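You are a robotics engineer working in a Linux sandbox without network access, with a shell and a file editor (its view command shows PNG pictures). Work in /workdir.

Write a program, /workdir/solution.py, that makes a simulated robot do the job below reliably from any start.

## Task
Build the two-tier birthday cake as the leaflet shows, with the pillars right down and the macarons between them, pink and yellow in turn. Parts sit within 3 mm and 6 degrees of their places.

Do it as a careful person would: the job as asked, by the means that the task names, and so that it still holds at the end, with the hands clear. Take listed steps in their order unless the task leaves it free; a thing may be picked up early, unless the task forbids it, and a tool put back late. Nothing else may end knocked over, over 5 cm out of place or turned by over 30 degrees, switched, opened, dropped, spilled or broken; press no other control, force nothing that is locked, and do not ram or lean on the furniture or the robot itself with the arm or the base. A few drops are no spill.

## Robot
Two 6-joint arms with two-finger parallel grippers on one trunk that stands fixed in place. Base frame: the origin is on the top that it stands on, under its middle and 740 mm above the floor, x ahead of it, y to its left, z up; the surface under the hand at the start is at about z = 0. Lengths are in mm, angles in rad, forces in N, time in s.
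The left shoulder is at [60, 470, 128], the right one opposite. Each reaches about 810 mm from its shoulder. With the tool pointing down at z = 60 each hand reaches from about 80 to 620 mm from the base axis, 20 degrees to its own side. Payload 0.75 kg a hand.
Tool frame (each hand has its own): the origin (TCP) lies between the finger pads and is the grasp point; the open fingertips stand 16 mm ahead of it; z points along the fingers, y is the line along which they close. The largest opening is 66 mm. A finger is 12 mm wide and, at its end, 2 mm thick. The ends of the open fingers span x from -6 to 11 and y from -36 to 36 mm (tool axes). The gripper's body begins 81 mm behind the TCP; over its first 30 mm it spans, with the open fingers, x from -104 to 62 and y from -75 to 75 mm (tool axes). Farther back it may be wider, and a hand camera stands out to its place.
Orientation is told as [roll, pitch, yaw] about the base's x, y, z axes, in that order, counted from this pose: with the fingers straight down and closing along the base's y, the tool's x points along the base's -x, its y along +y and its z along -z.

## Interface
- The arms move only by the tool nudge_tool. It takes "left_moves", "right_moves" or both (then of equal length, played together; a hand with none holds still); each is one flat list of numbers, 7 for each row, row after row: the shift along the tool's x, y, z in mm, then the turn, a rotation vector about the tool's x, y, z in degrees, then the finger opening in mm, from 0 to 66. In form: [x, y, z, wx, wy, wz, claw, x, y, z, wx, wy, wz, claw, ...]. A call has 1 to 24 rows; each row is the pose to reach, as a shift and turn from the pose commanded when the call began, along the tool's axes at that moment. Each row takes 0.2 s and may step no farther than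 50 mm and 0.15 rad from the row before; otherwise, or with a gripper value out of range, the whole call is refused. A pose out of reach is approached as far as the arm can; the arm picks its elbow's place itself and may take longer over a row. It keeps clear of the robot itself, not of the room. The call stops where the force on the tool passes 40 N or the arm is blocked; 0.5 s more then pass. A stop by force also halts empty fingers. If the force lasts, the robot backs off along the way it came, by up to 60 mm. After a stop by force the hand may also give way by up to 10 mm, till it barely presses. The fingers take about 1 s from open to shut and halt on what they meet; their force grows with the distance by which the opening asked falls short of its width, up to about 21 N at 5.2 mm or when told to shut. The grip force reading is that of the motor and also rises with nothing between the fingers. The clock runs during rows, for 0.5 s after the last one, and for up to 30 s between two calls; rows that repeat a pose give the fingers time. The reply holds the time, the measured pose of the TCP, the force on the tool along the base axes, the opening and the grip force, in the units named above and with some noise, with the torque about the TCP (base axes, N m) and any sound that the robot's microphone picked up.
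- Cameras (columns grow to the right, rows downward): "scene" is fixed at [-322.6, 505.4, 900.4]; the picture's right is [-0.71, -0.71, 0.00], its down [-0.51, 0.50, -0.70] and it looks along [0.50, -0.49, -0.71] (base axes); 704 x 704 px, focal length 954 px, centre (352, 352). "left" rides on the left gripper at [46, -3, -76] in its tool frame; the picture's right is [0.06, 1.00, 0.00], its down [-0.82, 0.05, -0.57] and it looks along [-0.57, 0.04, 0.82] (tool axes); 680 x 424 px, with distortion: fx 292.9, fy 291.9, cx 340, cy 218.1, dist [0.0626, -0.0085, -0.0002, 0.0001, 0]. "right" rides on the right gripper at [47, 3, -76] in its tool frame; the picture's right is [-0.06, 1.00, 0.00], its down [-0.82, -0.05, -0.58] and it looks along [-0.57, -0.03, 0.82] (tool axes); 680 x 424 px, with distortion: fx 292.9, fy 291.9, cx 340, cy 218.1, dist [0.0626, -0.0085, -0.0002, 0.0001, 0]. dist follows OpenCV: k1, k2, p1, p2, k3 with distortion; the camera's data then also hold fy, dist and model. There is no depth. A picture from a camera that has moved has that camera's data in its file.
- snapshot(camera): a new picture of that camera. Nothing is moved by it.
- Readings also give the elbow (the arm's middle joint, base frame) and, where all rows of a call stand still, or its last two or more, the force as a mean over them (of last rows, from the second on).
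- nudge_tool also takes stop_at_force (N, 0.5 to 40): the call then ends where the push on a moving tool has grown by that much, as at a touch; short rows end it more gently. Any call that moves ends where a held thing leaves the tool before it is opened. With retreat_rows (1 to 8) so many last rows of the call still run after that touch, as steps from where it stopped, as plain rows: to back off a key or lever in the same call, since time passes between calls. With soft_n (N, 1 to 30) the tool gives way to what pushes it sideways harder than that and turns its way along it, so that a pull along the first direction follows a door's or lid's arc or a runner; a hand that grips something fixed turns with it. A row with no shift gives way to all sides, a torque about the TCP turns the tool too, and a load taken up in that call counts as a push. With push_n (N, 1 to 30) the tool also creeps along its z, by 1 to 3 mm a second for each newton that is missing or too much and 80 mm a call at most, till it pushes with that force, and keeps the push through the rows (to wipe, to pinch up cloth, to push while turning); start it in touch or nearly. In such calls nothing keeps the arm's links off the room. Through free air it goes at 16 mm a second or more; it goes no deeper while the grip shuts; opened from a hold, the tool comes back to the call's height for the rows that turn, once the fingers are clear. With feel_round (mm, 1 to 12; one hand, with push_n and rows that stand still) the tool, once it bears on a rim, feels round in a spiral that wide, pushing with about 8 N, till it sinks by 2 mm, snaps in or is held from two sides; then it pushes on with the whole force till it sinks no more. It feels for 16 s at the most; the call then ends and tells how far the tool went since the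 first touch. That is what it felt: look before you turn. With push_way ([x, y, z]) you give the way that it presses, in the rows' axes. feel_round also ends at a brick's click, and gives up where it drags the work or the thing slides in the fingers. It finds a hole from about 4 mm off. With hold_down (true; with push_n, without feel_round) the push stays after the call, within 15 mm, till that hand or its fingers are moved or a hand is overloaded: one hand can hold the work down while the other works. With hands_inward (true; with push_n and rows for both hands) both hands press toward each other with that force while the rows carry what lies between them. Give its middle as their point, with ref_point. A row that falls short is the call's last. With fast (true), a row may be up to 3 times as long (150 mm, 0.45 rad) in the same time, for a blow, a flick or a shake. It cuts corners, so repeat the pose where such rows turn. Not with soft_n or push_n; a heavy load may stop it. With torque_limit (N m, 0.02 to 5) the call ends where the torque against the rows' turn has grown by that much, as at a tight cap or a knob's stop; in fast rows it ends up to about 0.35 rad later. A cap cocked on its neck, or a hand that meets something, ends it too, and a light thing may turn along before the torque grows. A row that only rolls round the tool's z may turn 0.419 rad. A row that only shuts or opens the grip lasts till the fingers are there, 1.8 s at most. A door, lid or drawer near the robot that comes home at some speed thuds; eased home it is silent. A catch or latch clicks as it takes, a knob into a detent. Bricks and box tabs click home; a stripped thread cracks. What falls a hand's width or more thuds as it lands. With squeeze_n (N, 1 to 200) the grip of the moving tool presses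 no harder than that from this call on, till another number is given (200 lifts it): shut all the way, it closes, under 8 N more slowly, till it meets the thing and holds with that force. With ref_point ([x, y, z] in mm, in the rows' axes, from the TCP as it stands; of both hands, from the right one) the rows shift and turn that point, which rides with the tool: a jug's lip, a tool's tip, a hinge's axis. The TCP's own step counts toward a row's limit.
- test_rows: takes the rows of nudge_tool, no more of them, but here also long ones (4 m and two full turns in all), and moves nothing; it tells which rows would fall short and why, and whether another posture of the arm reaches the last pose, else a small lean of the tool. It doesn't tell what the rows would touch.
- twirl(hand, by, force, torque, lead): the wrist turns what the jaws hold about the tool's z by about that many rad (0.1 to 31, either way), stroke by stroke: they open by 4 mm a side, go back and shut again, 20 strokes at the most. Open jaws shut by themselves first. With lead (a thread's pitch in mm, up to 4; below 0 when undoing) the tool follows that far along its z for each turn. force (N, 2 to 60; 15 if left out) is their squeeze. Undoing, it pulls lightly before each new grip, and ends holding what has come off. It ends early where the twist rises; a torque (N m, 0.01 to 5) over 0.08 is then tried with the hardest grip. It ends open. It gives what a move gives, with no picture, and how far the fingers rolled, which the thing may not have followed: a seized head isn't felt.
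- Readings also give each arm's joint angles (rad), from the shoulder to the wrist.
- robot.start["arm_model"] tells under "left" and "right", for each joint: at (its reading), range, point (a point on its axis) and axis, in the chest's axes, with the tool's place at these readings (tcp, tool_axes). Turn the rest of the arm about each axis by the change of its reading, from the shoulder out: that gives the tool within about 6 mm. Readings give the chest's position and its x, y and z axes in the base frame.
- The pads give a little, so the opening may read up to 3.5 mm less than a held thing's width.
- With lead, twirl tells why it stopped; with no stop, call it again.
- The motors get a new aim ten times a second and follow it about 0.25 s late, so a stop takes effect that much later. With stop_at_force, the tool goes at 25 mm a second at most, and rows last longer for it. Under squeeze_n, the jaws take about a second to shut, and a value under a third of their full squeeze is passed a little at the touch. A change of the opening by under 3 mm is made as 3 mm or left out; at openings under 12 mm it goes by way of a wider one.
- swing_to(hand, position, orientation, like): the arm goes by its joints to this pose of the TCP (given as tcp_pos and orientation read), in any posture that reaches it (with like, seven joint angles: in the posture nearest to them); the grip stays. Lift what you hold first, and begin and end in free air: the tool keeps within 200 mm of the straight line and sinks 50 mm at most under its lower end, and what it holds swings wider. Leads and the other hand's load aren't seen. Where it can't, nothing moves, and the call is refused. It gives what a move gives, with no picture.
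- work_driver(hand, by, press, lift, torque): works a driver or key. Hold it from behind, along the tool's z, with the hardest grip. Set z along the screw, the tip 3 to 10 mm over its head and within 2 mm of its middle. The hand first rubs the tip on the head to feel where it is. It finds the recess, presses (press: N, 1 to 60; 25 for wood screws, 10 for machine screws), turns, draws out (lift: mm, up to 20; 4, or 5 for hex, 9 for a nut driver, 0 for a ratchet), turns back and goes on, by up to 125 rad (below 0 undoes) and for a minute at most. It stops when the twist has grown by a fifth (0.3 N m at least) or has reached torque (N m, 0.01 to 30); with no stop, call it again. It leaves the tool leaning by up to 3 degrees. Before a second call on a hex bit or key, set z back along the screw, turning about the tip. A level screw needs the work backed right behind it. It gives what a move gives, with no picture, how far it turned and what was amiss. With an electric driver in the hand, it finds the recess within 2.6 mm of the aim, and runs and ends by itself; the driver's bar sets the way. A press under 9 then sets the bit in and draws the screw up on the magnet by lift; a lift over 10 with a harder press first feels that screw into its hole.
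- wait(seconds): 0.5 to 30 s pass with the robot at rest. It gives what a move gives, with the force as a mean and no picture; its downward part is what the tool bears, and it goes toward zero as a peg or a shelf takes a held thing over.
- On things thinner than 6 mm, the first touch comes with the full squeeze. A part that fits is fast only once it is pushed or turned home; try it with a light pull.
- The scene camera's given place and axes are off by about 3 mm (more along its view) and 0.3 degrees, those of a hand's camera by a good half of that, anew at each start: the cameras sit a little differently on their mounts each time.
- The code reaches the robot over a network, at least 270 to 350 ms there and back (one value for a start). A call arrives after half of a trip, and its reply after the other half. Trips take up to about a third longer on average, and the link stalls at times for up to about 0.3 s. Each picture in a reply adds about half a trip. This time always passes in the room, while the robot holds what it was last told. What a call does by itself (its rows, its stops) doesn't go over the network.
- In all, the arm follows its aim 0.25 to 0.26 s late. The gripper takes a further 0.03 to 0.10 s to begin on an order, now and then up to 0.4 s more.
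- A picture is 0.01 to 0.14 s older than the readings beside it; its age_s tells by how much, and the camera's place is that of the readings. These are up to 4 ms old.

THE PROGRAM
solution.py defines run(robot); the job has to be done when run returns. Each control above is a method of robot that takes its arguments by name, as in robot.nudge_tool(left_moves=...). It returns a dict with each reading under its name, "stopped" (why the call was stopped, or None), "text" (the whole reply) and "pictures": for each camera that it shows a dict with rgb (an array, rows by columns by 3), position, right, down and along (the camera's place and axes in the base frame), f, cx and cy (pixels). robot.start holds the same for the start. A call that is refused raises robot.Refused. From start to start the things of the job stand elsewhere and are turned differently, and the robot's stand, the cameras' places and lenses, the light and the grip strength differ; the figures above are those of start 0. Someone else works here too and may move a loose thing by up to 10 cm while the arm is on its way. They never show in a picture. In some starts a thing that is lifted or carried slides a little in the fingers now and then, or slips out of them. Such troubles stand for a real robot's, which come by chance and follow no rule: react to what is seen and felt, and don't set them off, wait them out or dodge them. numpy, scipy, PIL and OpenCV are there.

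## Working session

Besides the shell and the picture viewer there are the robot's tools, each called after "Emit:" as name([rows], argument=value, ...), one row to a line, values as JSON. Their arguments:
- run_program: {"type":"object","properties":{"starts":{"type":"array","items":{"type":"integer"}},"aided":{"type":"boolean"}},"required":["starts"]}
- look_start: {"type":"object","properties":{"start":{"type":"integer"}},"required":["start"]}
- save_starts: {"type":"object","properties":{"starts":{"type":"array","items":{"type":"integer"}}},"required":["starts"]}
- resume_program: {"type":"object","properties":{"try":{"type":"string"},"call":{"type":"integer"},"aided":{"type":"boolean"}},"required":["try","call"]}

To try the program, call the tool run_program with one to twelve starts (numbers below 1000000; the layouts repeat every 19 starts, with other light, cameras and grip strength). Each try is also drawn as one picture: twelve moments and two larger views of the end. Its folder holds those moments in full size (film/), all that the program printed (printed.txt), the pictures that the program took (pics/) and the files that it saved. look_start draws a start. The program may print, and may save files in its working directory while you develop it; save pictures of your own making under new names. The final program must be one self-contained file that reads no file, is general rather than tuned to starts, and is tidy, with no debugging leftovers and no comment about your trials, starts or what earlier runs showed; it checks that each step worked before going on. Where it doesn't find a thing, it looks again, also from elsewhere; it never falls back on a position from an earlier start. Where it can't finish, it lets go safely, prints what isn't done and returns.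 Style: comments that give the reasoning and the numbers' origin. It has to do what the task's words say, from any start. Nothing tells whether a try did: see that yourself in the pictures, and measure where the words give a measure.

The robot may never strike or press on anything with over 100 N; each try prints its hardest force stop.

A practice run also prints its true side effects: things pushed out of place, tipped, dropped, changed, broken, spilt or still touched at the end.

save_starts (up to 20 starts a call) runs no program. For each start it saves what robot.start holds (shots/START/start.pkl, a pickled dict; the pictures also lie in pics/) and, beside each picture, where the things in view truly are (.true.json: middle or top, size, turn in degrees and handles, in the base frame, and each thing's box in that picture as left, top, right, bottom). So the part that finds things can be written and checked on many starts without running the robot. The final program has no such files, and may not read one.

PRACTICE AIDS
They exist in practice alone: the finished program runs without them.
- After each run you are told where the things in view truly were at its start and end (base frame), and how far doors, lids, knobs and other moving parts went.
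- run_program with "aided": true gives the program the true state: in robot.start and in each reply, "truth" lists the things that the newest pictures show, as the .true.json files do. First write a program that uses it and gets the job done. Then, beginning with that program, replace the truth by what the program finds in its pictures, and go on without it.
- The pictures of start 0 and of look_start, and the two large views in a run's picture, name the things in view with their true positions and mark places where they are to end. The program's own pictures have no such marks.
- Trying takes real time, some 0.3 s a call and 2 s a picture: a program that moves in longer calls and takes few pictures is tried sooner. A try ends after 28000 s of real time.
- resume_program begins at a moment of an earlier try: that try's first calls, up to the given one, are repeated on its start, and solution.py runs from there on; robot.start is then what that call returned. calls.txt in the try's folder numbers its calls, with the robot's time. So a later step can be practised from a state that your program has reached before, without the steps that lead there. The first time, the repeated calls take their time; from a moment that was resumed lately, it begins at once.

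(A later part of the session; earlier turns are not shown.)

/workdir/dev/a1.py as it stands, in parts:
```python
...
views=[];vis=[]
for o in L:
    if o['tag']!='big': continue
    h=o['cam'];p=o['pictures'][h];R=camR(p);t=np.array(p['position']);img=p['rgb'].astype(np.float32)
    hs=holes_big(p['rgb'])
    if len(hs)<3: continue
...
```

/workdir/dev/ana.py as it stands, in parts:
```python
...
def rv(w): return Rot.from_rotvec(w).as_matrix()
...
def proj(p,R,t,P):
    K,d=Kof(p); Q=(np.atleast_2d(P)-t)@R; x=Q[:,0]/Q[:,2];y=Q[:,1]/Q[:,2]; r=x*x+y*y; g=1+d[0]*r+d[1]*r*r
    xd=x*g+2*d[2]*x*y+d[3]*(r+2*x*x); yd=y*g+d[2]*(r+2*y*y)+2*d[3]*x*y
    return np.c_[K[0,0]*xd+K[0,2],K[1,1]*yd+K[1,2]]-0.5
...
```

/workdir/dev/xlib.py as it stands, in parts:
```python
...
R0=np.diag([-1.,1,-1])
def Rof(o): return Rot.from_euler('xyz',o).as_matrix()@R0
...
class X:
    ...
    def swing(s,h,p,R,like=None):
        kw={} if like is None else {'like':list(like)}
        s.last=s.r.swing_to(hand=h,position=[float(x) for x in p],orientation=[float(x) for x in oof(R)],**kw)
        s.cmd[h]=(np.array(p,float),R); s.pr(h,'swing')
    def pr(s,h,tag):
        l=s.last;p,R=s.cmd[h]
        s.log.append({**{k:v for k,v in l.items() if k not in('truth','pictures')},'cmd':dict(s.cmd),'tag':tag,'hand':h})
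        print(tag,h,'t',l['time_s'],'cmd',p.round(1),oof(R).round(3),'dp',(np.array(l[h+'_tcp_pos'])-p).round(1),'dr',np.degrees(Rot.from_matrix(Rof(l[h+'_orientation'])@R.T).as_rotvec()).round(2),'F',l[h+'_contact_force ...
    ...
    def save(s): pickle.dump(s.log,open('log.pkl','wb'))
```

```bash
cd /workdir/dev; python3 -c "
import pickle
L=pickle.load(open('/workdir/runs/004_start3/log.pkl','rb'))
o=[o for o in L if o['tag']=='big'][0]; print(o.keys(), o['text'], {k:v for k,v in o['pictures']['left'].items() if k!='rgb'})"
python3 - <<'E'
s=open('a1.py').read()
s=s.replace("for o in L:\n    if o['tag']!='big': continue","for o in L:\n    if o['tag'] in('go','swing'): prev=o\n    if o['tag']!='big': continue\n    o={**prev,**o}")
open('a1.py','w').write(s)
E
python3 a1.py 004_start3
```

```text
dict_keys(['stopped', 'text', 'taken', 'truth', 'pictures', 'tag', 'cam', 'cmd']) taken {'position': array([237.5, 107.8, 238.9]), 'right': array([0.8211, 0.5312, 0.2085]), 'down': array([ 0.199 , -0.609 ,  0.7678]), 'along': array([ 0.5349, -0.589 , -0.6058]), 'f': 292.9, 'cx': 340.0, 'cy': 218.1, 'fy': 291.9, 'dist': array([ 0.0626, -0.0085, -0.0002,  0.0001,  0.    ]), 'model': 'radial', 'age_s': 0.033}
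left 4 83 res 0.46 rot [-1.   0.6  1.9] tool [ 0.4 -0.1 -2.2] dcam [-1.3  1.4  3.2] dtcp [-0.4  1.9  3.5] q [ 1.18  0.2   0.    1.51 -0.27  1.19  0.16]
left 3 70 res 0.54 rot [-1.  -2.1  2.5] tool [-2.  -1.1 -2.5] dcam [-8.4 -0.2 -3.7] dtcp [-4.1  0.7 -1.3] q [ 1.14  0.29  0.    1.42 -0.24  1.23  0.05]
left 3 63 res 0.39 rot [0.4 0.9 2. ] tool [ 0.5 -0.4 -2.2] dcam [-0.8  6.   0.6] dtcp [0.2 5.3 0.8] q [ 0.81  0.6   0.    0.81  0.31  1.82 -1.03]
left 4 84 res 0.47 rot [-1.7 -0.   2. ] tool [ 0.4  0.  -2.6] dcam [ 1.5 -2.1  5. ] dtcp [ 1.2 -0.6  4.9] q [ 1.38  0.44  0.    1.33 -0.56  1.31  1.61]
left 4 92 res 0.47 rot [-0.2  0.1  2.3] tool [-0.1 -0.2 -2.3] dcam [-3.4  4.7  0.8] dtcp [-1.5  4.2  1. ] q [ 0.95  0.26  0.    1.28  0.06  1.54 -0.8 ]
left 4 91 res 0.40 rot [-0.6  1.1  2.1] tool [ 0.1  0.5 -2.4] dcam [-0.8 -1.7  3.9] dtcp [ 0.4 -0.1  3.4] q [ 1.2  -0.13  0.    1.89 -0.3   0.96  0.42]
left 4 93 res 0.43 rot [-0.2  1.7  1.2] tool [ 0.8  0.3 -1.9] dcam [-2.5 -0.   0.7] dtcp [-1.9  0.3  0.3] q [ 0.8  -0.2   0.    2.02  0.3   0.73 -0.85]
left 4 90 res 0.44 rot [-0.5  0.7  2. ] tool [ 0.6 -0.4 -2. ] dcam [-1.8  3.7  1.2] dtcp [-0.8  3.7  1.4] q [ 0.92  0.38  0.    1.19  0.13  1.48 -0.24]
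left 4 92 res 0.47 rot [-1.1  0.1  2.6] tool [ 1.  -0.7 -2.5] dcam [-2.4  5.7  0.9] dtcp [-1.4  5.6  1.4] q [1.   0.81 0.   0.34 0.01 2.08 0.22]
left 3 70 res 0.45 rot [-0.3 -0.4  2.1] tool [ 0.8  0.  -2. ] dcam [0.6 1.7 2.7] dtcp [0.  2.  2.7] q [0.97 0.65 0.   0.83 0.15 1.7  1.79]
left 4 86 res 0.46 rot [0.6 1.5 1.6] tool [ 0.9  0.3 -2.1] dcam [-1.7  1.6  1.4] dtcp [-1.1  1.9  1. ] q [ 0.74  0.25  0.    1.48  0.32  1.21 -1.16]
left 4 84 res 0.53 rot [-0.7  0.2  2.4] tool [ 0.2 -0.5 -2.5] dcam [-2.2 -0.9  2.4] dtcp [-1.2  0.7  2.6] q [ 1.09  0.28  0.    1.48 -0.04  1.11  0.74]
left 4 93 res 0.47 rot [0.1 1.5 1.4] tool [ 0.6  0.4 -1.9] dcam [-1.5  0.5  1.1] dtcp [-1.   1.1  0.4] q [ 0.8  -0.07  0.    1.79  0.34  1.06 -0.55]
left 4 91 res 0.50 rot [-1.  -0.4  2.3] tool [ 0.3 -0.8 -2.4] dcam [-3.1  1.6  0.9] dtcp [-1.6  2.4  1.7] q [ 1.07  0.32  0.    1.3  -0.11  1.44  0.5 ]
left 4 93 res 0.51 rot [-1.7  1.   2.7] tool [ 1.4 -1.3 -2.7] dcam [ 0.8 10.7  0.2] dtcp [1.3 9.1 1.2] q [ 1.05  0.73  0.    0.35 -0.13  2.07 -0.44]
left 4 91 res 0.45 rot [-0.7 -0.7  2.7] tool [ 0.6 -0.4 -2.7] dcam [-1.   0.6  2.2] dtcp [-1.2  2.1  2.6] q [ 1.19  0.45  0.    0.84 -0.13  1.82  1.52]
left 4 92 res 0.49 rot [-0.5  0.1  2.5] tool [ 0.5 -0.9 -2.4] dcam [-3.   6.3  1.5] dtcp [-1.4  5.7  1.8] q [ 0.99  0.92  0.    0.23  0.14  2.13 -0.25]
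left 4 93 res 0.49 rot [-1.  -0.3  2.4] tool [-0.1 -0.9 -2.5] dcam [-4.5  2.9  0.9] dtcp [-2.3  3.4  1.9] q [ 1.14  0.32  0.    1.24 -0.11  1.42  0.2 ]
left 3 61 res 0.59 rot [-1.1  2.4  2.5] tool [ 3.  -0.4 -1.9] dcam [3.9 6.2 0.8] dtcp [2.  4.7 1.4] q [ 0.91  0.9   0.    0.41  0.13  2.04 -0.21]
left 4 94 res 0.43 rot [0.4 0.7 1.9] tool [ 0.2  0.1 -2. ] dcam [-3.3  2.2  1.6] dtcp [-2.1  2.7  1.2] q [ 0.76  0.34  0.    1.28  0.31  1.48 -0.52]
left 4 89 res 0.41 rot [-1.7  0.1  2.2] tool [ 0.4  0.1 -2.7] dcam [ 1.6 -2.3  5.6] dtcp [ 1.3 -0.6  5.2] q [ 1.42  0.39  0.    1.36 -0.53  1.36  1.63]
left 4 91 res 0.39 rot [-1.5  0.8  1.9] tool [ 0.3 -0.1 -2.6] dcam [ 1.5 -2.1  4.1] dtcp [ 1.9 -0.5  3.8] q [ 1.41 -0.06  0.    1.88 -0.53  0.94  1.37]
left 4 90 res 0.43 rot [-0.6 -0.7  2.5] tool [ 0.4 -0.9 -2.5] dcam [-4.   2.2  1.4] dtcp [-2.4  3.3  2. ] q [1.11 0.53 0.   0.8  0.05 1.82 0.8 ]
left 4 92 res 0.60 rot [-0.6  1.4  2. ] tool [ 1.3  0.8 -1.9] dcam [4.3 7.6 0.7] dtcp [3.  7.5 0.4] q [0.88 0.54 0.   0.68 0.34 1.94 0.78]
left 4 92 res 0.59 rot [-1.2  0.6  2.2] tool [ 1.4  0.6 -2.1] dcam [1.9 7.8 2. ] dtcp [1.  7.4 1.6] q [0.95 0.53 0.   0.72 0.19 1.84 1.21]
left 4 90 res 0.40 rot [-0.9 -0.6  2.6] tool [ 0.2 -0.5 -2.8] dcam [-1.7 -0.   1.5] dtcp [-0.9  1.8  2.2] q [ 1.23  0.43  0.    0.94 -0.24  1.77  0.95]
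right 4 91 res 0.39 rot [ 0.9 -0.9  2.2] tool [-0.1 -0.8 -2.4] dcam [ 1.5  0.8 -0.1] dtcp [0.  2.3 1.1] q [ 0.88  0.39  0.    1.12  0.21  1.45 -0.34]
right 4 88 res 0.49 rot [ 1.  -0.8  2.3] tool [-0.5 -0.8 -2.5] dcam [ 1.2 -1.5 -0.2] dtcp [0.8 1.2 0.9] q [0.94 0.48 0.   1.05 0.14 1.53 0.36]
right 4 88 res 0.48 rot [ 0.9 -0.9  2.2] tool [-0.5 -0.8 -2.4] dcam [ 0.8 -1.6 -0.2] dtcp [0.8 1.1 0.9] q [0.97 0.34 0.   1.25 0.14 1.44 0.53]
right 4 90 res 0.51 rot [-0.1 -1.4  2.1] tool [-0.6 -0.4 -2.4] dcam [-5.  -0.2  0.1] dtcp [-2.2  0.2  0.5] q [1.02 0.33 0.   1.28 0.18 1.28 2.18]
right 3 65 res 0.58 rot [-2.   0.9  1.1] tool [ 1.2  0.  -2.2] dcam [1.4 2.1 1.2] dtcp [1.5 2.2 1.3] q [ 1.4   0.88  0.    0.5  -0.59  1.93  1.57]
right 4 92 res 0.32 rot [ 0.9 -1.2  2.1] tool [-0.1 -0.5 -2.5] dcam [3.1 2.9 0.9] dtcp [1.  3.4 2.1] q [ 0.61  0.2   0.    1.62  0.59  1.19 -1.04]
right 4 90 res 0.41 rot [ 1.5 -0.   2.2] tool [ 0.3 -1.5 -2.2] dcam [ 0.6 -1.  -1.3] dtcp [-1.3  0.5  0. ] q [ 1.    0.67  0.    0.58  0.04  1.87 -0.84]
right 4 89 res 0.44 rot [-0.  -0.8  2.1] tool [-0.4 -0.4 -2.2] dcam [2.5 1.3 3.2] dtcp [1.1 3.  3.8] q [ 1.17  0.01  0.    1.78 -0.11  0.91  0.4 ]
right 3 53 res 0.71 rot [-3.3  0.9  1.6] tool [ 3.1  0.2 -2.3] dcam [1.9 8.2 3.3] dtcp [1.2 6.1 3.2] q [ 1.18  0.52  0.    1.1  -0.2   1.43  1.46]
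right 4 81 res 0.58 rot [-0.6  0.1  2. ] tool [-0.3 -0.4 -2. ] dcam [-0.1 -0.9  2.5] dtcp [0.  1.2 2.5] q [ 1.34  0.76  0.    0.78 -0.52  1.65  1.14]
right 4 92 res 0.54 rot [ 0.2 -0.9  2.1] tool [ 0.3 -0.9 -2. ] dcam [-1.8  0.3  0.4] dtcp [-1.5  2.   1.1] q [ 1.11  0.67  0.    0.64 -0.09  1.83  0.44]
right 4 91 res 0.46 rot [ 1.5 -0.7  2.3] tool [-0.7 -1.2 -2.5] dcam [ 1.1 -3.5 -1.8] dtcp [ 0.4 -0.4 -0.4] q [0.97 0.42 0.   0.95 0.13 1.7  0.27]
right 3 67 res 0.49 rot [ 0.4 -0.9  2.3] tool [ 0.3 -1.2 -2.2] dcam [-2.1 -0.4  0.4] dtcp [-2.3  1.7  1.3] q [ 1.12  0.51  0.    0.89 -0.15  1.7   0.18]
right 4 89 res 0.47 rot [ 1.5 -0.2  2.5] tool [-0.5 -1.1 -2.6] dcam [ 2.4 -1.8 -0.4] dtcp [0.8 0.8 0.8] q [ 1.04  0.65  0.    0.72  0.11  1.78 -0.  ]
right 4 89 res 0.43 rot [-0.6 -0.3  2. ] tool [-0.4 -0.2 -2. ] dcam [ 0.7 -0.5  3.4] dtcp [0.4 1.7 3.7] q [ 1.38  0.35  0.    1.39 -0.5   1.24  1.3 ]
right 4 86 res 0.47 rot [ 0.3 -0.8  2.3] tool [ 0.5 -0.6 -2.3] dcam [-0.6  1.6 -0.2] dtcp [-0.9  3.   0.4] q [1.08 0.79 0.   0.44 0.07 1.92 0.28]
right 4 89 res 0.46 rot [ 0.5 -2.   2.1] tool [-0.8 -1.4 -2.4] dcam [-6.  -3.2 -2.1] dtcp [-3.4 -0.9 -0.6] q [1.03 0.67 0.   0.55 0.14 1.76 1.29]
right 2 48 res 0.34 rot [-2.7 -4.4 -1.6] tool [ 4.9 -1.6 -1.4] dcam [-8.2 19.3 -3.4] dtcp [-3.7 15.9 -1.7] q [ 1.14  0.15  0.    1.77 -0.08  0.65  0.49]
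right 4 88 res 0.56 rot [ 0.  -1.4  2.1] tool [-0.2 -1.  -2.3] dcam [-2.9 -0.4 -0.1] dtcp [-0.9  0.9  0.8] q [1.   0.61 0.   0.93 0.17 1.49 1.32]
right 4 89 res 0.44 rot [ 1.5 -0.5  2.3] tool [-0.2 -1.2 -2.6] dcam [ 1.6 -0.3 -0.8] dtcp [-0.   1.6  0.7] q [ 0.97  0.55  0.    0.9   0.22  1.64 -0.31]
right 4 92 res 0.38 rot [ 0.5 -1.3  2.1] tool [ 0.  -0.5 -2.5] dcam [2.1 3.4 2.6] dtcp [-0.   3.7  3.2] q [ 0.83  0.1   0.    1.68  0.42  0.98 -0.98]
right 4 91 res 0.41 rot [ 0.1 -1.2  2. ] tool [-0.  -0.5 -2.3] dcam [1.9 3.  3.2] dtcp [0.1 3.8 3.7] q [ 0.91  0.06  0.    1.73  0.22  0.85 -0.59]
right 3 61 res 0.55 rot [ 0.  -2.2  1.8] tool [ 1.3 -1.  -2.3] dcam [-2.2  3.7 -0.3] dtcp [-2.1  4.8  1. ] q [ 1.03  0.25  0.    1.52 -0.01  1.01 -0.12]
right 3 64 res 0.51 rot [ 2.6 -1.3  2.1] tool [-0.7 -2.4 -2.5] dcam [ 0.4 -2.4 -4.4] dtcp [-0.2  1.3 -1.4] q [ 1.01  0.44  0.    1.23  0.2   1.32 -0.01]
right 4 90 res 0.39 rot [ 0.5 -1.   2.2] tool [ 0.2 -0.4 -2.4] dcam [0.9 3.5 2. ] dtcp [-1.   3.7  2.5] q [ 0.81  0.28  0.    1.29  0.28  1.3  -0.97]
right 4 92 res 0.47 rot [ 0.8 -0.6  2.2] tool [ 0.4 -1.2 -2.1] dcam [-2.1 -0.7 -0.1] dtcp [-2.9  1.2  0.6] q [ 1.16  0.62  0.    0.58 -0.14  1.97 -0.16]
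```

```bash
cd /workdir/dev; cat >> ana.py <<'E'
J6=[0,1,3,4,5,6]
def fk(m,q,chest=np.array([0,0,128.])):
    """returns tcp,R,points,axes"""
    R=np.eye(3);t=np.zeros(3);P=[];A=[]
    for j in J6:
        p=R@np.array(m['point'][j])+t; a=R@np.array(m['axis'][j]); a=a/np.linalg.norm(a); P.append(p+chest);A.append(a)
        Q=rv(a*(q[j]-m['at'][j])); R=Q@R; t=Q@(t-p)+p
    return R@np.array(m['tcp'])+t+chest,R@np.array(m['tool_axes']).T,np.array(P),np.array(A)
E
cat > a2.py <<'E'
from ana import *
run=sys.argv[1]
L=pickle.load(open(f'/workdir/runs/{run}/log.pkl','rb')); S=L[0]
for h in('left','right'):
    m=S['arm_model'][h]; E=[];D=[];prev=None
    for o in L:
        if o['tag']=='go' and o['hand']==h:
            q=np.array(o[h+'_joint angles']); p,R,P,A=fk(m,q,np.array(o['chest position']))
            E.append(np.r_[p-o[h+'_tcp_pos'],np.degrees(Rot.from_matrix(R@Rof(o[h+'_orientation']).T).as_rotvec())])
            pc,Rc=o['cmd'][h]
            def f(x):
                qq=q.copy();qq[J6]+=x; p,R,_,_=fk(m,qq); return np.r_[p-pc,200*Rot.from_matrix(R@Rc.T).as_rotvec()]
            d=least_squares(f,np.zeros(6)).x; qc=q[J6]+d
            if prev is not None: print(h,'q-qc mrad',(-d*1000).round(0).astype(int),'dir',np.round(qc-prev,2),'q2,3 %.2f %.2f'%(q[1],q[3]),'reach %.0f'%np.linalg.norm((p-P[1])[:2]))
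            prev=qc
    print(np.mean(E,0).round(2),np.std(E,0).round(2))
E
python3 a2.py 004_start3
```

```text
left q-qc mrad [ 3  5 18  2  0 -1] dir [-0.04  0.09 -0.09  0.03  0.05 -0.1 ] q2,3 0.29 1.42 reach 482
left q-qc mrad [ 3 12 11 -5  1  2] dir [-0.33  0.31 -0.61  0.56  0.59 -1.09] q2,3 0.60 0.81 reach 498
left q-qc mrad [-3  7 18  6  0  0] dir [ 0.57 -0.16  0.52 -0.88 -0.52  2.65] q2,3 0.44 1.33 reach 504
left q-qc mrad [  6  -1  30  -3 -11   8] dir [-0.44 -0.17 -0.07  0.63  0.24 -2.42] q2,3 0.26 1.28 reach 448
left q-qc mrad [-7 19  6  4 -3 -8] dir [ 0.26 -0.4   0.64 -0.37 -0.58  1.23] q2,3 -0.13 1.89 reach 401
left q-qc mrad [ 6  3 10 -5 -1  6] dir [-0.42 -0.05  0.13  0.62 -0.24 -1.28] q2,3 -0.20 2.02 reach 405
left q-qc mrad [-8  4 25 -3 -5 -7] dir [ 0.14  0.57 -0.85 -0.17  0.76  0.63] q2,3 0.38 1.19 reach 485
left q-qc mrad [ -7  15   9   0   2 -10] dir [ 0.08  0.42 -0.83 -0.13  0.58  0.46] q2,3 0.81 0.34 reach 515
left q-qc mrad [ 5 35  5  0  1 -5] dir [-0.05 -0.18  0.49  0.14 -0.37  1.57] q2,3 0.65 0.83 reach 520
left q-qc mrad [ 5 27  7 -5 -3  2] dir [-0.23 -0.39  0.64  0.17 -0.49 -2.95] q2,3 0.25 1.48 reach 475
left q-qc mrad [-7 10 16  0  1 -4] dir [ 0.36  0.04 -0.01 -0.36 -0.1   1.9 ] q2,3 0.28 1.48 reach 490
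left q-qc mrad [ 5 18  7 -9 -2  8] dir [-0.3  -0.36  0.32  0.39 -0.04 -1.3 ] q2,3 -0.07 1.79 reach 411
left q-qc mrad [-6  9 18 -1 -3 -1] dir [ 0.28  0.4  -0.5  -0.46  0.38  1.06] q2,3 0.32 1.30 reach 468
left q-qc mrad [  9  -5  43   0 -15   7] dir [-0.04  0.43 -0.97 -0.02  0.64 -0.95] q2,3 0.73 0.35 reach 508
left q-qc mrad [-5 33 -3  2  7 -4] dir [ 0.15 -0.32  0.54 -0.   -0.27  1.97] q2,3 0.45 0.84 reach 479
left q-qc mrad [ 5  4 31 -6 -4  1] dir [-0.21  0.49 -0.65  0.27  0.32 -1.77] q2,3 0.92 0.23 reach 521
left q-qc mrad [-4 30  3  4  2 -6] dir [ 0.15 -0.62  1.04 -0.25 -0.71  0.46] q2,3 0.32 1.24 reach 483
left q-qc mrad [  4  -4  44  -3 -19   9] dir [-0.24  0.62 -0.87  0.25  0.64 -0.43] q2,3 0.90 0.41 reach 520
left q-qc mrad [ 4 30  4 -5 -1  6] dir [-0.15 -0.6   0.91  0.18 -0.58 -0.31] q2,3 0.34 1.28 reach 467
left q-qc mrad [-3  6 19  5 -4 -6] dir [ 0.67  0.07  0.06 -0.86 -0.12  2.16] q2,3 0.39 1.36 reach 486
left q-qc mrad [ 5 29 -1 -3  3 14] dir [-0.02 -0.47  0.54  0.01 -0.42 -0.28] q2,3 -0.06 1.89 reach 419
left q-qc mrad [ 3  6 22 -1 -3  2] dir [-0.31  0.62 -1.11  0.58  0.89 -0.56] q2,3 0.53 0.80 reach 493
left q-qc mrad [ 5  2 30 -8 -9 -6] dir [-0.23  0.01 -0.13  0.3   0.13 -0.01] q2,3 0.54 0.68 reach 483
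left q-qc mrad [-5 26 18  2  1 -6] dir [ 0.08 -0.03  0.05 -0.16 -0.11  0.42] q2,3 0.53 0.72 reach 498
left q-qc mrad [-4 29  9  1 -3  5] dir [ 0.28 -0.11  0.24 -0.43 -0.07 -0.27] q2,3 0.43 0.94 reach 473
left q-qc mrad [ 6  4  9 -2 -5  7] dir [-0.45 -0.91  0.94  0.24  0.   -0.16] q2,3 -0.51 1.89 reach 198
[-0.    0.05  0.22 -0.02 -0.01  0.01] [0.27 0.23 0.32 0.06 0.05 0.06]
right q-qc mrad [-5  8 21 -4 -3 -8] dir [ 0.06  0.09 -0.08 -0.07  0.08  0.71] q2,3 0.48 1.05 reach 509
right q-qc mrad [-6 33 -1 -1  5 -7] dir [ 0.03 -0.17  0.23 -0.   -0.09  0.17] q2,3 0.34 1.25 reach 477
right q-qc mrad [-7 13  1  3  6 -5] dir [ 0.05  0.02  0.02  0.04 -0.17  1.65] q2,3 0.33 1.28 reach 505
right q-qc mrad [-3 16  2  8  8  2] dir [ 0.38  0.54 -0.78 -0.77  0.65 -0.62] q2,3 0.88 0.50 reach 534
right q-qc mrad [ 2  5 20 -5 -2 -3] dir [-0.79 -0.67  1.1   1.18 -0.73 -2.6 ] q2,3 0.20 1.62 reach 455
right q-qc mrad [-2  7 23  1 -1  3] dir [ 0.39  0.47 -1.04 -0.55  0.67  0.19] q2,3 0.67 0.58 reach 523
right q-qc mrad [ -6  24   1   9   5 -14] dir [ 0.18 -0.68  1.22 -0.16 -0.96  1.26] q2,3 0.01 1.78 reach 441
right q-qc mrad [ 7  7 23  1 -1  0] dir [-0.01  0.52 -0.7  -0.08  0.52  1.04] q2,3 0.52 1.10 reach 521
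right q-qc mrad [-1 11 19  9  0  8] dir [ 0.17  0.24 -0.31 -0.33  0.23 -0.32] q2,3 0.76 0.79 reach 547
right q-qc mrad [  2   0  39  -1 -10   8] dir [-0.22 -0.08 -0.16  0.44  0.19 -0.7 ] q2,3 0.67 0.64 reach 523
right q-qc mrad [ 1 28  6 -4 -2  4] dir [-0.14 -0.28  0.34  0.22 -0.13 -0.17] q2,3 0.42 0.95 reach 485
right q-qc mrad [-2 16  3  4  8  5] dir [ 0.15  0.11 -0.05 -0.29 -0.02 -0.09] q2,3 0.51 0.89 reach 504
right q-qc mrad [ 5  4 24 -5 -3  5] dir [-0.09  0.15 -0.19  0.27  0.1  -0.19] q2,3 0.65 0.72 reach 521
right q-qc mrad [-3 19  7  9 -7 -6] dir [ 0.35 -0.31  0.68 -0.62 -0.54  1.32] q2,3 0.35 1.39 reach 500
right q-qc mrad [ 4 21 -3 -6 11  5] dir [-0.31  0.44 -0.93  0.59  0.66 -1.04] q2,3 0.79 0.45 reach 536
right q-qc mrad [  6  43 -11   1  10  -4] dir [-0.06 -0.15  0.12  0.06 -0.16  1.02] q2,3 0.67 0.55 reach 547
right q-qc mrad [-6 27  3  1  3  5] dir [ 0.13 -0.5   1.21 -0.22 -1.1  -0.82] q2,3 0.15 1.77 reach 493
right q-qc mrad [ 4 13 13 -3  4 -4] dir [-0.15  0.47 -0.86  0.26  0.84  0.85] q2,3 0.61 0.93 reach 543
right q-qc mrad [ 4 31 21 -5 -4  5] dir [-0.03 -0.07 -0.04  0.05  0.16 -1.65] q2,3 0.55 0.90 reach 517
right q-qc mrad [ 0 24  5 -4  3  2] dir [-0.14 -0.44  0.8   0.2  -0.67 -0.66] q2,3 0.10 1.68 reach 465
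right q-qc mrad [-3 23  6  0  0 -8] dir [ 0.08 -0.04  0.04 -0.21 -0.13  0.4 ] q2,3 0.06 1.73 reach 469
right q-qc mrad [-2  8 20 -3 -2 -3] dir [ 0.13  0.21 -0.21 -0.22  0.16  0.47] q2,3 0.25 1.52 reach 496
right q-qc mrad [ 5  5 23 -3 -5 -9] dir [-0.03  0.19 -0.3   0.21  0.32  0.11] q2,3 0.44 1.23 reach 512
right q-qc mrad [ 8 23 16 -7 -5  8] dir [-0.2  -0.18  0.07  0.08 -0.02 -0.97] q2,3 0.28 1.29 reach 497
right q-qc mrad [-2 11 12  7  2 -6] dir [ 0.36  0.35 -0.71 -0.43  0.66  0.82] q2,3 0.62 0.58 reach 498
right q-qc mrad [ 3 15 -5 -9  9  4] dir [-0.48 -1.02  1.49  0.25 -0.83 -0.58] q2,3 -0.39 2.05 reach 306
right q-qc mrad [-8  1  1  7  4 -8] dir [ 0.28  0.07  0.06 -0.42 -0.04  1.16] q2,3 -0.34 2.12 reach 309
right q-qc mrad [ 8  4 16 -5  3 -4] dir [-0.18  0.25 -0.41  0.32  0.46  0.19] q2,3 -0.09 1.72 reach 321
right q-qc mrad [ -3  18  -1   2   9 -10] dir [-0.11 -0.17  0.23  0.15 -0.36  1.47] q2,3 -0.25 1.94 reach 332
right q-qc mrad [-3  8 12  4  5 10] dir [ 0.44  0.28 -0.31 -0.45  0.31 -1.09] q2,3 0.02 1.64 reach 362
right q-qc mrad [ 5 10  4 -2  2  5] dir [-0.16 -0.37  0.63  0.01 -0.76 -0.65] q2,3 -0.35 2.27 reach 330
right q-qc mrad [ 1  4 19 -3 -1  2] dir [-0.35  0.47 -0.6   0.49  0.71 -0.37] q2,3 0.11 1.69 reach 365
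right q-qc mrad [-4  6 20  6 -1 -5] dir [ 0.54  0.16 -0.14 -0.7   0.16  1.93] q2,3 0.28 1.55 reach 386
right q-qc mrad [ 7 13  1 -4 -2  8] dir [-0.37 -0.78  0.35  0.5   0.15 -1.12] q2,3 -0.50 1.88 reach 200
[-0.    0.01  0.07  0.    0.   -0.  ] [0.25 0.24 0.29 0.06 0.05 0.05]
```

```bash
cd /workdir/dev; cat > a3.py <<'E'
from ana import *
run=sys.argv[1]
S,V=pickle.load(open(f'/workdir/v/views_{run}.pkl','rb'))
V=[v for v in V if v['nh']==4]
T={t['name']:t for t in S['truth']}; big=T['large blue cake']; C=np.array(big['centre'][:2]+[70.]); yaw=np.radians(big['yaw'])
for v in V:
    p,R,P,A=fk(S['arm_model'][v['h']],v['q']); v['P']=P;v['A']=A
    # gravity torque proxies
    g=np.array([0,0,-1.]); ms=[(P[2]*.5+P[1]*.5,0.8,1),((P[2]+P[4])/2,0.7,2),(v['tcp']-R[:,2]*120,0.8,5)]
    v['tau']=np.array([sum(m*A[j]@np.cross(c-P[j],g) for c,m,k in ms if k>=j) for j in range(6)])/100
def pose(v,d,cam,tool):
    w=(v['A']*d[:,None]).sum(0); Q=np.eye(3);t=np.zeros(3)
    for j in range(5,-1,-1):
        Rj=rv(v['A'][j]*d[j]); Q=Rj@Q; t=Rj@(t-v['P'][j])+v['P'][j]
    Rw=rv(v['Rt']@tool[:3]); 
    return Q@Rw@v['R']@rv(cam[:3]), Q@(v['tcp']+Rw@(v['t']-v['tcp'])+v['Rt']@cam[3:])+t
def model(x,mode):
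    out=[]
    for v in V:
        y=x[6:30] if v['h']=='left' else x[30:54]
        d=y[:6]*0.01+y[6:12]*0.001*v['tau']*(mode>=1)
        R,t=pose(v,d,y[12:18]*[.001,.001,.001,1,1,1],y[18:21]*0.01*(mode>=2))
        o=v['obs'];a=yaw+x[2]*0.01+np.pi/4+o[:,0]*np.pi/2
        Pt=C+[x[0],x[1],0]+(56+x[3])*np.c_[np.cos(a),np.sin(a),0*a]+(7+x[4])*np.c_[o[:,1:3],0*a]
        out.append(((proj(v['p'],R,t,Pt)-o[:,3:5])*o[:,5:7]).sum(1))
    return out
sig=np.r_[.3,.3,.5,3,1,1,np.tile(np.r_[[4]*6,[10]*6,[2]*3,1.2,1.2,1.5,[3]*6],2)]
np.set_printoptions(suppress=True,linewidth=200,precision=2)
for mode in(0,1,2):
    r=least_squares(lambda x:np.r_[np.concatenate(model(x,mode))/1.5,x/sig],np.zeros(54),loss='soft_l1')
    x=r.x; print(mode,'rms',np.sqrt(np.mean(np.concatenate(model(x,mode))**2)),x[:5])
    for y in(x[6:30],x[30:54]): print('  off deg',np.degrees(y[:6]*.01),'comp',y[6:12],'cam',y[12:18],'tool',np.degrees(y[18:21]*.01))
    print(np.array([np.sqrt(np.mean(e**2)) for e in model(x,mode)]))
print(V[0]['tau'])
E
python3 a3.py 004_start3
```

```text
0 rms 0.5411611342761107 [ 0.86  0.81  0.17 -0.06  0.47]
  off deg [ 0.12  0.07 -0.55 -0.7   0.89  2.73] comp [0. 0. 0. 0. 0. 0.] cam [ 3.14 -5.53 -1.8   0.4  -0.75 -1.72] tool [ 0. -0.  0.]
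  off deg [ 0.23  0.2  -0.62 -0.06  0.13 -2.12] comp [-0. -0.  0. -0.  0.  0.] cam [-3.88  1.59  0.96 -1.57 -1.05 -0.59] tool [0. 0. 0.]
[0.55 0.71 0.54 0.46 0.55 0.63 0.7  0.48 0.52 0.47 0.5  0.81 0.51 0.81 0.53 0.46 0.62 0.5  0.49 0.9  0.8  0.38 0.4  0.49 0.46 0.53 0.3  0.45 0.4  0.41 0.55 0.55 0.51 0.32 0.43 0.64 0.55 0.43 0.28
 0.38 0.3  0.6 ]
1 rms 0.527931392632608 [ 1.01  0.43  0.14 -0.02  0.47]
  off deg [ 0.13 -0.18  0.07 -0.7   0.81  2.7 ] comp [-0.   -0.06 -2.79  8.59 12.52  0.06] cam [ 2.86 -5.31 -1.8   0.45 -0.79  0.24] tool [-0. -0.  0.]
  off deg [ 0.19 -0.04 -0.15 -0.06  0.07 -2.13] comp [-0.    0.25 -1.68  3.08  3.69  0.07] cam [-3.88  1.66  0.96 -1.51 -1.08 -0.2 ] tool [0. 0. 0.]
[0.58 0.59 0.5  0.5  0.46 0.6  0.68 0.51 0.46 0.49 0.46 0.82 0.49 0.83 0.51 0.46 0.52 0.46 0.46 0.89 0.77 0.39 0.39 0.49 0.45 0.54 0.31 0.45 0.41 0.41 0.55 0.54 0.5  0.34 0.41 0.62 0.55 0.43 0.31
 0.35 0.3  0.61]
2 rms 0.5271605438681547 [ 0.9   0.36  0.13 -0.04  0.47]
  off deg [ 0.15 -0.17  0.02 -0.71  0.82  1.45] comp [ 0.   -0.05 -2.59  8.53 12.23  0.05] cam [ 0.14 -0.18 -0.09  0.52 -1.16  0.34] tool [ 0.35  0.16 -1.17]
  off deg [ 0.2  -0.04 -0.11 -0.06  0.09 -0.67] comp [ 0.    0.23 -1.93  3.43  3.98  0.08] cam [-0.26 -0.12 -0.06 -1.72 -1.01 -0.25] tool [-0.16 -0.26 -1.47]
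[0.57 0.59 0.51 0.49 0.44 0.59 0.68 0.52 0.46 0.49 0.46 0.82 0.49 0.83 0.51 0.46 0.52 0.45 0.46 0.89 0.78 0.39 0.4  0.48 0.44 0.54 0.32 0.45 0.41 0.43 0.55 0.54 0.5  0.34 0.42 0.62 0.54 0.43 0.31
 0.36 0.3  0.6 ]
[ 0.    5.84  3.58  0.16  0.15 -0.  ]
```

```bash
cd /workdir; cat > dev/e3.py <<'E'
J6=[0,1,3,4,5,6]
def rv(w): return Rot.from_rotvec(w).as_matrix()
def fk(m,q,chest=np.array([0,0,128.])):
    R=np.eye(3);t=np.zeros(3);P=[];A=[]
    for i,j in enumerate(J6):
        p=R@np.array(m['point'][j])+t; a=R@np.array(m['axis'][j]); a=a/np.linalg.norm(a); P.append(p+chest);A.append(a)
        Q=rv(a*(q[i]-m['at'][j])); R=Q@R; t=Q@(t-p)+p
    u,_,v=np.linalg.svd(R@np.array(m['tool_axes']).T)
    return R@np.array(m['tcp'])+t+chest,u@v,np.array(P),np.array(A)
def ik(m,p,R,q):
    q=np.array(q,float)
    for _ in range(20):
        pp,RR,P,A=fk(m,q); J=np.vstack([np.cross(A,pp-P).T,A.T]); q+=np.linalg.solve(J,np.r_[p-pp,Rot.from_matrix(R@RR.T).as_rotvec()]).clip(-.3,.3)
    return q
def run(robot):
    x=X(robot); x.log.append({'tag':'start',**robot.start}); rng=np.random.default_rng(0)
    M=robot.start['arm_model']
    x.swing('right',[250,-330,260],R0)
    h='left'; m=M[h]
    def goq(Q,tag):
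        p0,Ra=x.cmd[h]; rows=[]
        for q in Q:
            p,R,_,_=fk(m,q); rows+=[*(Ra.T@(p-p0)),*np.degrees(Rot.from_matrix(Ra.T@R).as_rotvec()),66]
        x.last=robot.nudge_tool(left_moves=[float(v) for v in rows]); x.cmd[h]=(p,R); x.pr(h,tag); x.log[-1]['qc']=q
    x.swing(h,[280,30,220],R0)
    q0=ik(m,*x.cmd[h],np.array(x.last[h+'_joint angles'])[J6])
    sg=np.array([1,1,-1,1,1,1.])*[.5,1,1,.5,.5,.5]
    for k in list(range(0,44,4))+list(range(44,-44,-4))+list(range(-44,4,4)):
        goq([q0+sg*k*1e-3],'stair')
    for i in range(3):
        x.last=robot.wait(seconds=2); x.pr(h,'wait'); x.log[-1]['qc']=q0
    q=q0
    for i in range(16):
        d=rng.choice([-1,1],6)*0.05; n=[4,10][i%2]; qa=q0+d
        goq([q+(qa-q)*k/3 for k in(1,2,3)]+[qa+(q0-qa)*k/n for k in range(1,n+1)],'ramp%d'%n); q=q0; x.log[-1]['d']=d
    for i in range(10):
        d=rng.choice([-1,1],6)*0.05*np.abs(sg); qa=q0+d
        goq([qa,qa]+[q0+d*(-1)**k*0.8*(1-k/14) for k in range(1,15)],'dither'); x.log[-1]['d']=d
    for i in range(6):
        d=rng.choice([-1,1],6)*0.05*np.abs(sg); qa=q0+d
        goq([qa,qa]+[q0+d*(-1)**k*0.6*(1-k/11) for k in range(1,12) for _ in(0,1)],'dither2'); x.log[-1]['d']=d
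    x.save()
E
cat dev/xlib.py dev/e3.py > solution.py
```

```text
(no output)
```

Emit:
run_program(starts=[3,5], aided=true)

```text
start 3: the program crashed; ended at 105 s after 67 calls; force stops 0; side effects: none; picture: runs/005_start3/film.png
truly, at the start (base frame, mm): large blue cake middle [328.0, 19.0, 35.0], turned -87.0 degrees; white cake pillar middle [191.0, 356.0, 59.0], turned -99.0 degrees; white cake pillar middle [184.0, 312.0, 59.0], turned -99.0 degrees; white cake pillar middle [176.0, 267.0, 59.0], turned -99.0 degrees; white cake pillar middle [169.0, 223.0, 59.0], turned -99.0 degrees; pink macaron middle [94.0, -97.0, 11.0], turned -152.0 degrees; yellow macaron middle [136.0, -255.0, 11.0], turned -123.0 degrees; pink macaron middle [268.0, -364.0, 11.0], turned -86.0 degrees; yellow macaron middle [210.0, -200.0, 11.0], turned -115.0 degrees; small white cake middle [315.0, -212.0, 69.0], turned -92.0 degrees; red candle middle [290.0, 344.0, 45.0], turned -90.0 degrees; red candle middle [291.0, 304.0, 45.0], turned -90.0 degrees; red candle middle [291.0, 224.0, 45.0], turned -90.0 degrees; red candle middle [291.0, 184.0, 45.0], turned -90.0 degrees; gold star topper middle [433.0, 282.0, 6.0], turned -87.0 degrees; steel riser ring middle [315.0, -212.0, 25.0], turned -92.0 degrees
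truly, at the end (base frame, mm): large blue cake middle [328.0, 19.0, 35.0], turned -87.0 degrees; white cake pillar middle [191.0, 356.0, 59.0], turned -99.0 degrees; white cake pillar middle [184.0, 312.0, 59.0], turned -99.0 degrees; white cake pillar middle [176.0, 267.0, 59.0], turned -99.0 degrees; white cake pillar middle [169.0, 223.0, 59.0], turned -99.0 degrees; pink macaron middle [94.0, -97.0, 11.0], turned -152.0 degrees; yellow macaron middle [136.0, -255.0, 11.0], turned -123.0 degrees; pink macaron middle [268.0, -364.0, 11.0], turned -86.0 degrees; yellow macaron middle [210.0, -200.0, 11.0], turned -115.0 degrees; small white cake middle [315.0, -212.0, 69.0], turned -92.0 degrees; red candle middle [290.0, 344.0, 45.0], turned -90.0 degrees; red candle middle [291.0, 304.0, 45.0], turned -90.0 degrees; red candle middle [291.0, 224.0, 45.0], turned -90.0 degrees; red candle middle [291.0, 184.0, 45.0], turned -90.0 degrees; gold star topper middle [433.0, 282.0, 6.0], turned -87.0 degrees; steel riser ring middle [315.0, -212.0, 25.0], turned -92.0 degrees
 1.5 -21.8] dr [2.91 1.22 0.66] F [-0.3, -0.6, -1.3] op 66.0 0.2 None []
ramp10 left t 75.7 cmd [280.  30. 220.] [ 0.  0. -0.] dp [-2.4 -0.4 -7.2] dr [ 1.03  0.57 -0.29] F [-2.2, 2.0, 0.1] op 66.0 0.0 None []
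ramp4 left t 77.9 cmd [280.  30. 220.] [ 0.  0. -0.] dp [ 1.9  1.4 -4.7] dr [0.4  0.   0.17] F [0.7, 0.5, 0.9] op 66.0 0.1 None []
ramp10 left t 81.3 cmd [280.  30. 220.] [ 0.  0. -0.] dp [ 2.3  1.9 -5.6] dr [0.91 0.52 0.51] F [0.1, 1.2, -0.5] op 66.0 0.0 None []
ramp4 left t 83.6 cmd [280.  30. 220.] [ 0.  0. -0.] dp [  4.3   0.7 -20.9] dr [2.51 1.22 0.66] F [0.4, 1.0, -1.3] op 66.0 0.0 None []
ramp10 left t 87.0 cmd [280.  30. 220.] [ 0.  0. -0.] dp [ -1.5  -3.3 -17.9] dr [ 2.06  1.03 -0.19] F [1.1, -5.8, 1.2] op 66.0 0.0 None []
ramp4 left t 89.3 cmd [280.  30. 220.] [ 0.  0. -0.] dp [ -1.6  -0.5 -21.5] dr [ 2.81  1.36 -0.61] F [0.2, -0.1, -0.8] op 66.0 0.1 None []
ramp10 left t 92.7 cmd [280.  30. 220.] [ 0.  0. -0.] dp [ -3.7  -2.3 -20.5] dr [ 2.41  1.3  -0.72] F [-0.9, -1.3, -0.4] op 66.0 0.1 None []
ramp4 left t 94.9 cmd [280.  30. 220.] [ 0.  0. -0.] dp [ 1.5  1.9 -7.9] dr [1.2  0.81 0.51] F [-1.8, 4.1, -1.5] op 66.0 0.1 None []
ramp10 left t 98.4 cmd [280.  30. 220.] [ 0.  0. -0.] dp [-4.8 -0.4 -8.4] dr [ 1.21  0.62 -0.69] F [-1.5, 4.0, -1.6] op 66.0 0.0 None []
ramp4 left t 100.6 cmd [280.  30. 220.] [ 0.  0. -0.] dp [ -2.3  -0.9 -21.5] dr [ 2.7   1.31 -0.55] F [0.4, -0.9, -0.8] op 66.0 0.1 None []
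ramp10 left t 104.1 cmd [280.  30. 220.] [ 0.  0. -0.] dp [  3.9  -1.  -17.4] dr [1.77 0.98 0.67] F [1.3, -4.6, 2.2] op 66.0 0.0 None []
Traceback (most recent call last):
  File "solution.py", line 75, in run
    goq([qa,qa]+[q0+d*(-1)**k*0.8*(1-k/14) for k in range(1,15)],'dither'); x.log[-1]['d']=d
    ~~~^^^^^^^^^^^^^^^^^^^^^^^^^^^^^^^^^^^^^^^^^^^^^^^^^^^^^^^^^^^^^^^^^^^
  File "solution.py", line 61, in goq
    x.last=robot.nudge_tool(left_moves=[float(v) for v in rows]); x.cmd[h]=(p,R); x.pr(h,tag); x.log[-1]['qc']=q
           ~~~~~~~~~~~~~~~~^^^^^^^^^^^^^^^^^^^^^^^^^^^^^^^^^^^^^
Refused: row 3 steps farther than a row can; nothing moved

start 5: the program crashed; ended at 107 s after 67 calls; force stops 0; side effects: none; picture: runs/005_start5/film.png
truly, at the start (base frame, mm): large blue cake middle [223.0, 12.0, 35.0], turned -90.0 degrees; white cake pillar middle [133.0, 321.0, 59.0], turned -60.0 degrees; white cake pillar middle [156.0, 282.0, 59.0], turned -60.0 degrees; white cake pillar middle [179.0, 243.0, 59.0], turned -60.0 degrees; white cake pillar middle [202.0, 204.0, 59.0], turned -60.0 degrees; pink macaron middle [119.0, -168.0, 11.0], turned -81.0 degrees; yellow macaron middle [236.0, -153.0, 11.0], turned 92.0 degrees; pink macaron middle [61.0, -297.0, 11.0], turned -10.0 degrees; yellow macaron middle [289.0, -360.0, 11.0], turned -66.0 degrees; small white cake middle [277.0, -246.0, 69.0], turned -93.0 degrees; red candle middle [283.0, 365.0, 45.0], turned -85.0 degrees; red candle middle [286.0, 326.0, 45.0], turned -85.0 degrees; red candle middle [293.0, 246.0, 45.0], turned -85.0 degrees; red candle middle [297.0, 206.0, 45.0], turned -85.0 degrees; gold star topper middle [393.0, 118.0, 6.0], turned -39.0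 degrees; cake leaflet middle [544.0, -50.0, 133.0], turned -89.0 degrees
truly, at the end (base frame, mm): large blue cake middle [223.0, 12.0, 35.0], turned -90.0 degrees; white cake pillar middle [133.0, 321.0, 59.0], turned -60.0 degrees; white cake pillar middle [156.0, 282.0, 59.0], turned -60.0 degrees; white cake pillar middle [179.0, 243.0, 59.0], turned -60.0 degrees; white cake pillar middle [202.0, 204.0, 59.0], turned -60.0 degrees; pink macaron middle [119.0, -168.0, 11.0], turned -81.0 degrees; yellow macaron middle [236.0, -153.0, 11.0], turned 92.0 degrees; pink macaron middle [61.0, -297.0, 11.0], turned -10.0 degrees; yellow macaron middle [289.0, -360.0, 11.0], turned -66.0 degrees; small white cake middle [277.0, -246.0, 69.0], turned -93.0 degrees; red candle middle [283.0, 365.0, 45.0], turned -85.0 degrees; red candle middle [286.0, 326.0, 45.0], turned -85.0 degrees; red candle middle [293.0, 246.0, 45.0], turned -85.0 degrees; red candle middle [297.0, 206.0, 45.0], turned -85.0 degrees; gold star topper middle [393.0, 118.0, 6.0], turned -39.0 degrees; cake leaflet middle [544.0, -50.0, 133.0], turned -89.0 degrees
280.  30. 220.] [0. 0. 0.] dp [  1.6   0.3 -20.6] dr [2.91 1.33 0.6 ] F [-0.2, 0.6, -1.7] op 65.9 0.1 None []
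ramp10 left t 78.1 cmd [280.  30. 220.] [0. 0. 0.] dp [-2.7 -1.1 -4.7] dr [0.4  0.17 0.11] F [-0.1, -0.3, 1.0] op 65.9 0.1 None []
ramp4 left t 80.3 cmd [280.  30. 220.] [0. 0. 0.] dp [ 3.  -0.1 -3.3] dr [ 0.29 -0.   -0.23] F [0.8, -0.3, 0.9] op 65.9 0.1 None []
ramp10 left t 83.9 cmd [280.  30. 220.] [0. 0. 0.] dp [ 1.8  1.  -4.1] dr [0.4  0.29 0.4 ] F [-0.7, 0.6, 0.5] op 65.9 0.1 None []
ramp4 left t 86.2 cmd [280.  30. 220.] [0. 0. 0.] dp [  3.5   0.8 -23.8] dr [2.68 1.34 0.77] F [-0.3, 0.1, -0.2] op 65.9 0.1 None []
ramp10 left t 89.8 cmd [280.  30. 220.] [0. 0. 0.] dp [ -0.8  -3.2 -17.9] dr [1.72 1.09 0.1 ] F [2.2, -4.1, 0.7] op 65.9 0.1 None []
ramp4 left t 92.0 cmd [280.  30. 220.] [0. 0. 0.] dp [ -1.5   0.3 -21.3] dr [ 2.99  1.19 -0.72] F [0.1, -0.6, -1.3] op 65.9 0.0 None []
ramp10 left t 95.5 cmd [280.  30. 220.] [0. 0. 0.] dp [ -1.7  -1.9 -21.9] dr [ 2.58  1.48 -0.55] F [-0.1, 0.4, 0.2] op 65.9 0.1 None []
ramp4 left t 97.7 cmd [280.  30. 220.] [0. 0. 0.] dp [ 1.2  2.8 -9.3] dr [1.08 0.7  0.8 ] F [-1.2, 3.9, -1.8] op 65.9 0.0 None []
ramp10 left t 101.1 cmd [280.  30. 220.] [0. 0. 0.] dp [-2.5 -0.7 -8.3] dr [ 0.98  0.51 -0.58] F [0.6, 0.2, 0.2] op 65.9 0.2 None []
ramp4 left t 103.4 cmd [280.  30. 220.] [0. 0. 0.] dp [ -1.9   0.3 -21.2] dr [ 2.93  1.35 -0.84] F [0.0, 0.0, -1.1] op 65.9 0.0 None []
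ramp10 left t 106.8 cmd [280.  30. 220.] [0. 0. 0.] dp [  2.7  -1.4 -17.8] dr [2.23 1.04 0.67] F [1.2, -2.3, 0.9] op 65.9 0.0 None []
Traceback (most recent call last):
  File "solution.py", line 75, in run
    goq([qa,qa]+[q0+d*(-1)**k*0.8*(1-k/14) for k in range(1,15)],'dither'); x.log[-1]['d']=d
    ~~~^^^^^^^^^^^^^^^^^^^^^^^^^^^^^^^^^^^^^^^^^^^^^^^^^^^^^^^^^^^^^^^^^^^
  File "solution.py", line 61, in goq
    x.last=robot.nudge_tool(left_moves=[float(v) for v in rows]); x.cmd[h]=(p,R); x.pr(h,tag); x.log[-1]['qc']=q
           ~~~~~~~~~~~~~~~~^^^^^^^^^^^^^^^^^^^^^^^^^^^^^^^^^^^^^
Refused: row 3 steps farther than a row can; nothing moved
```

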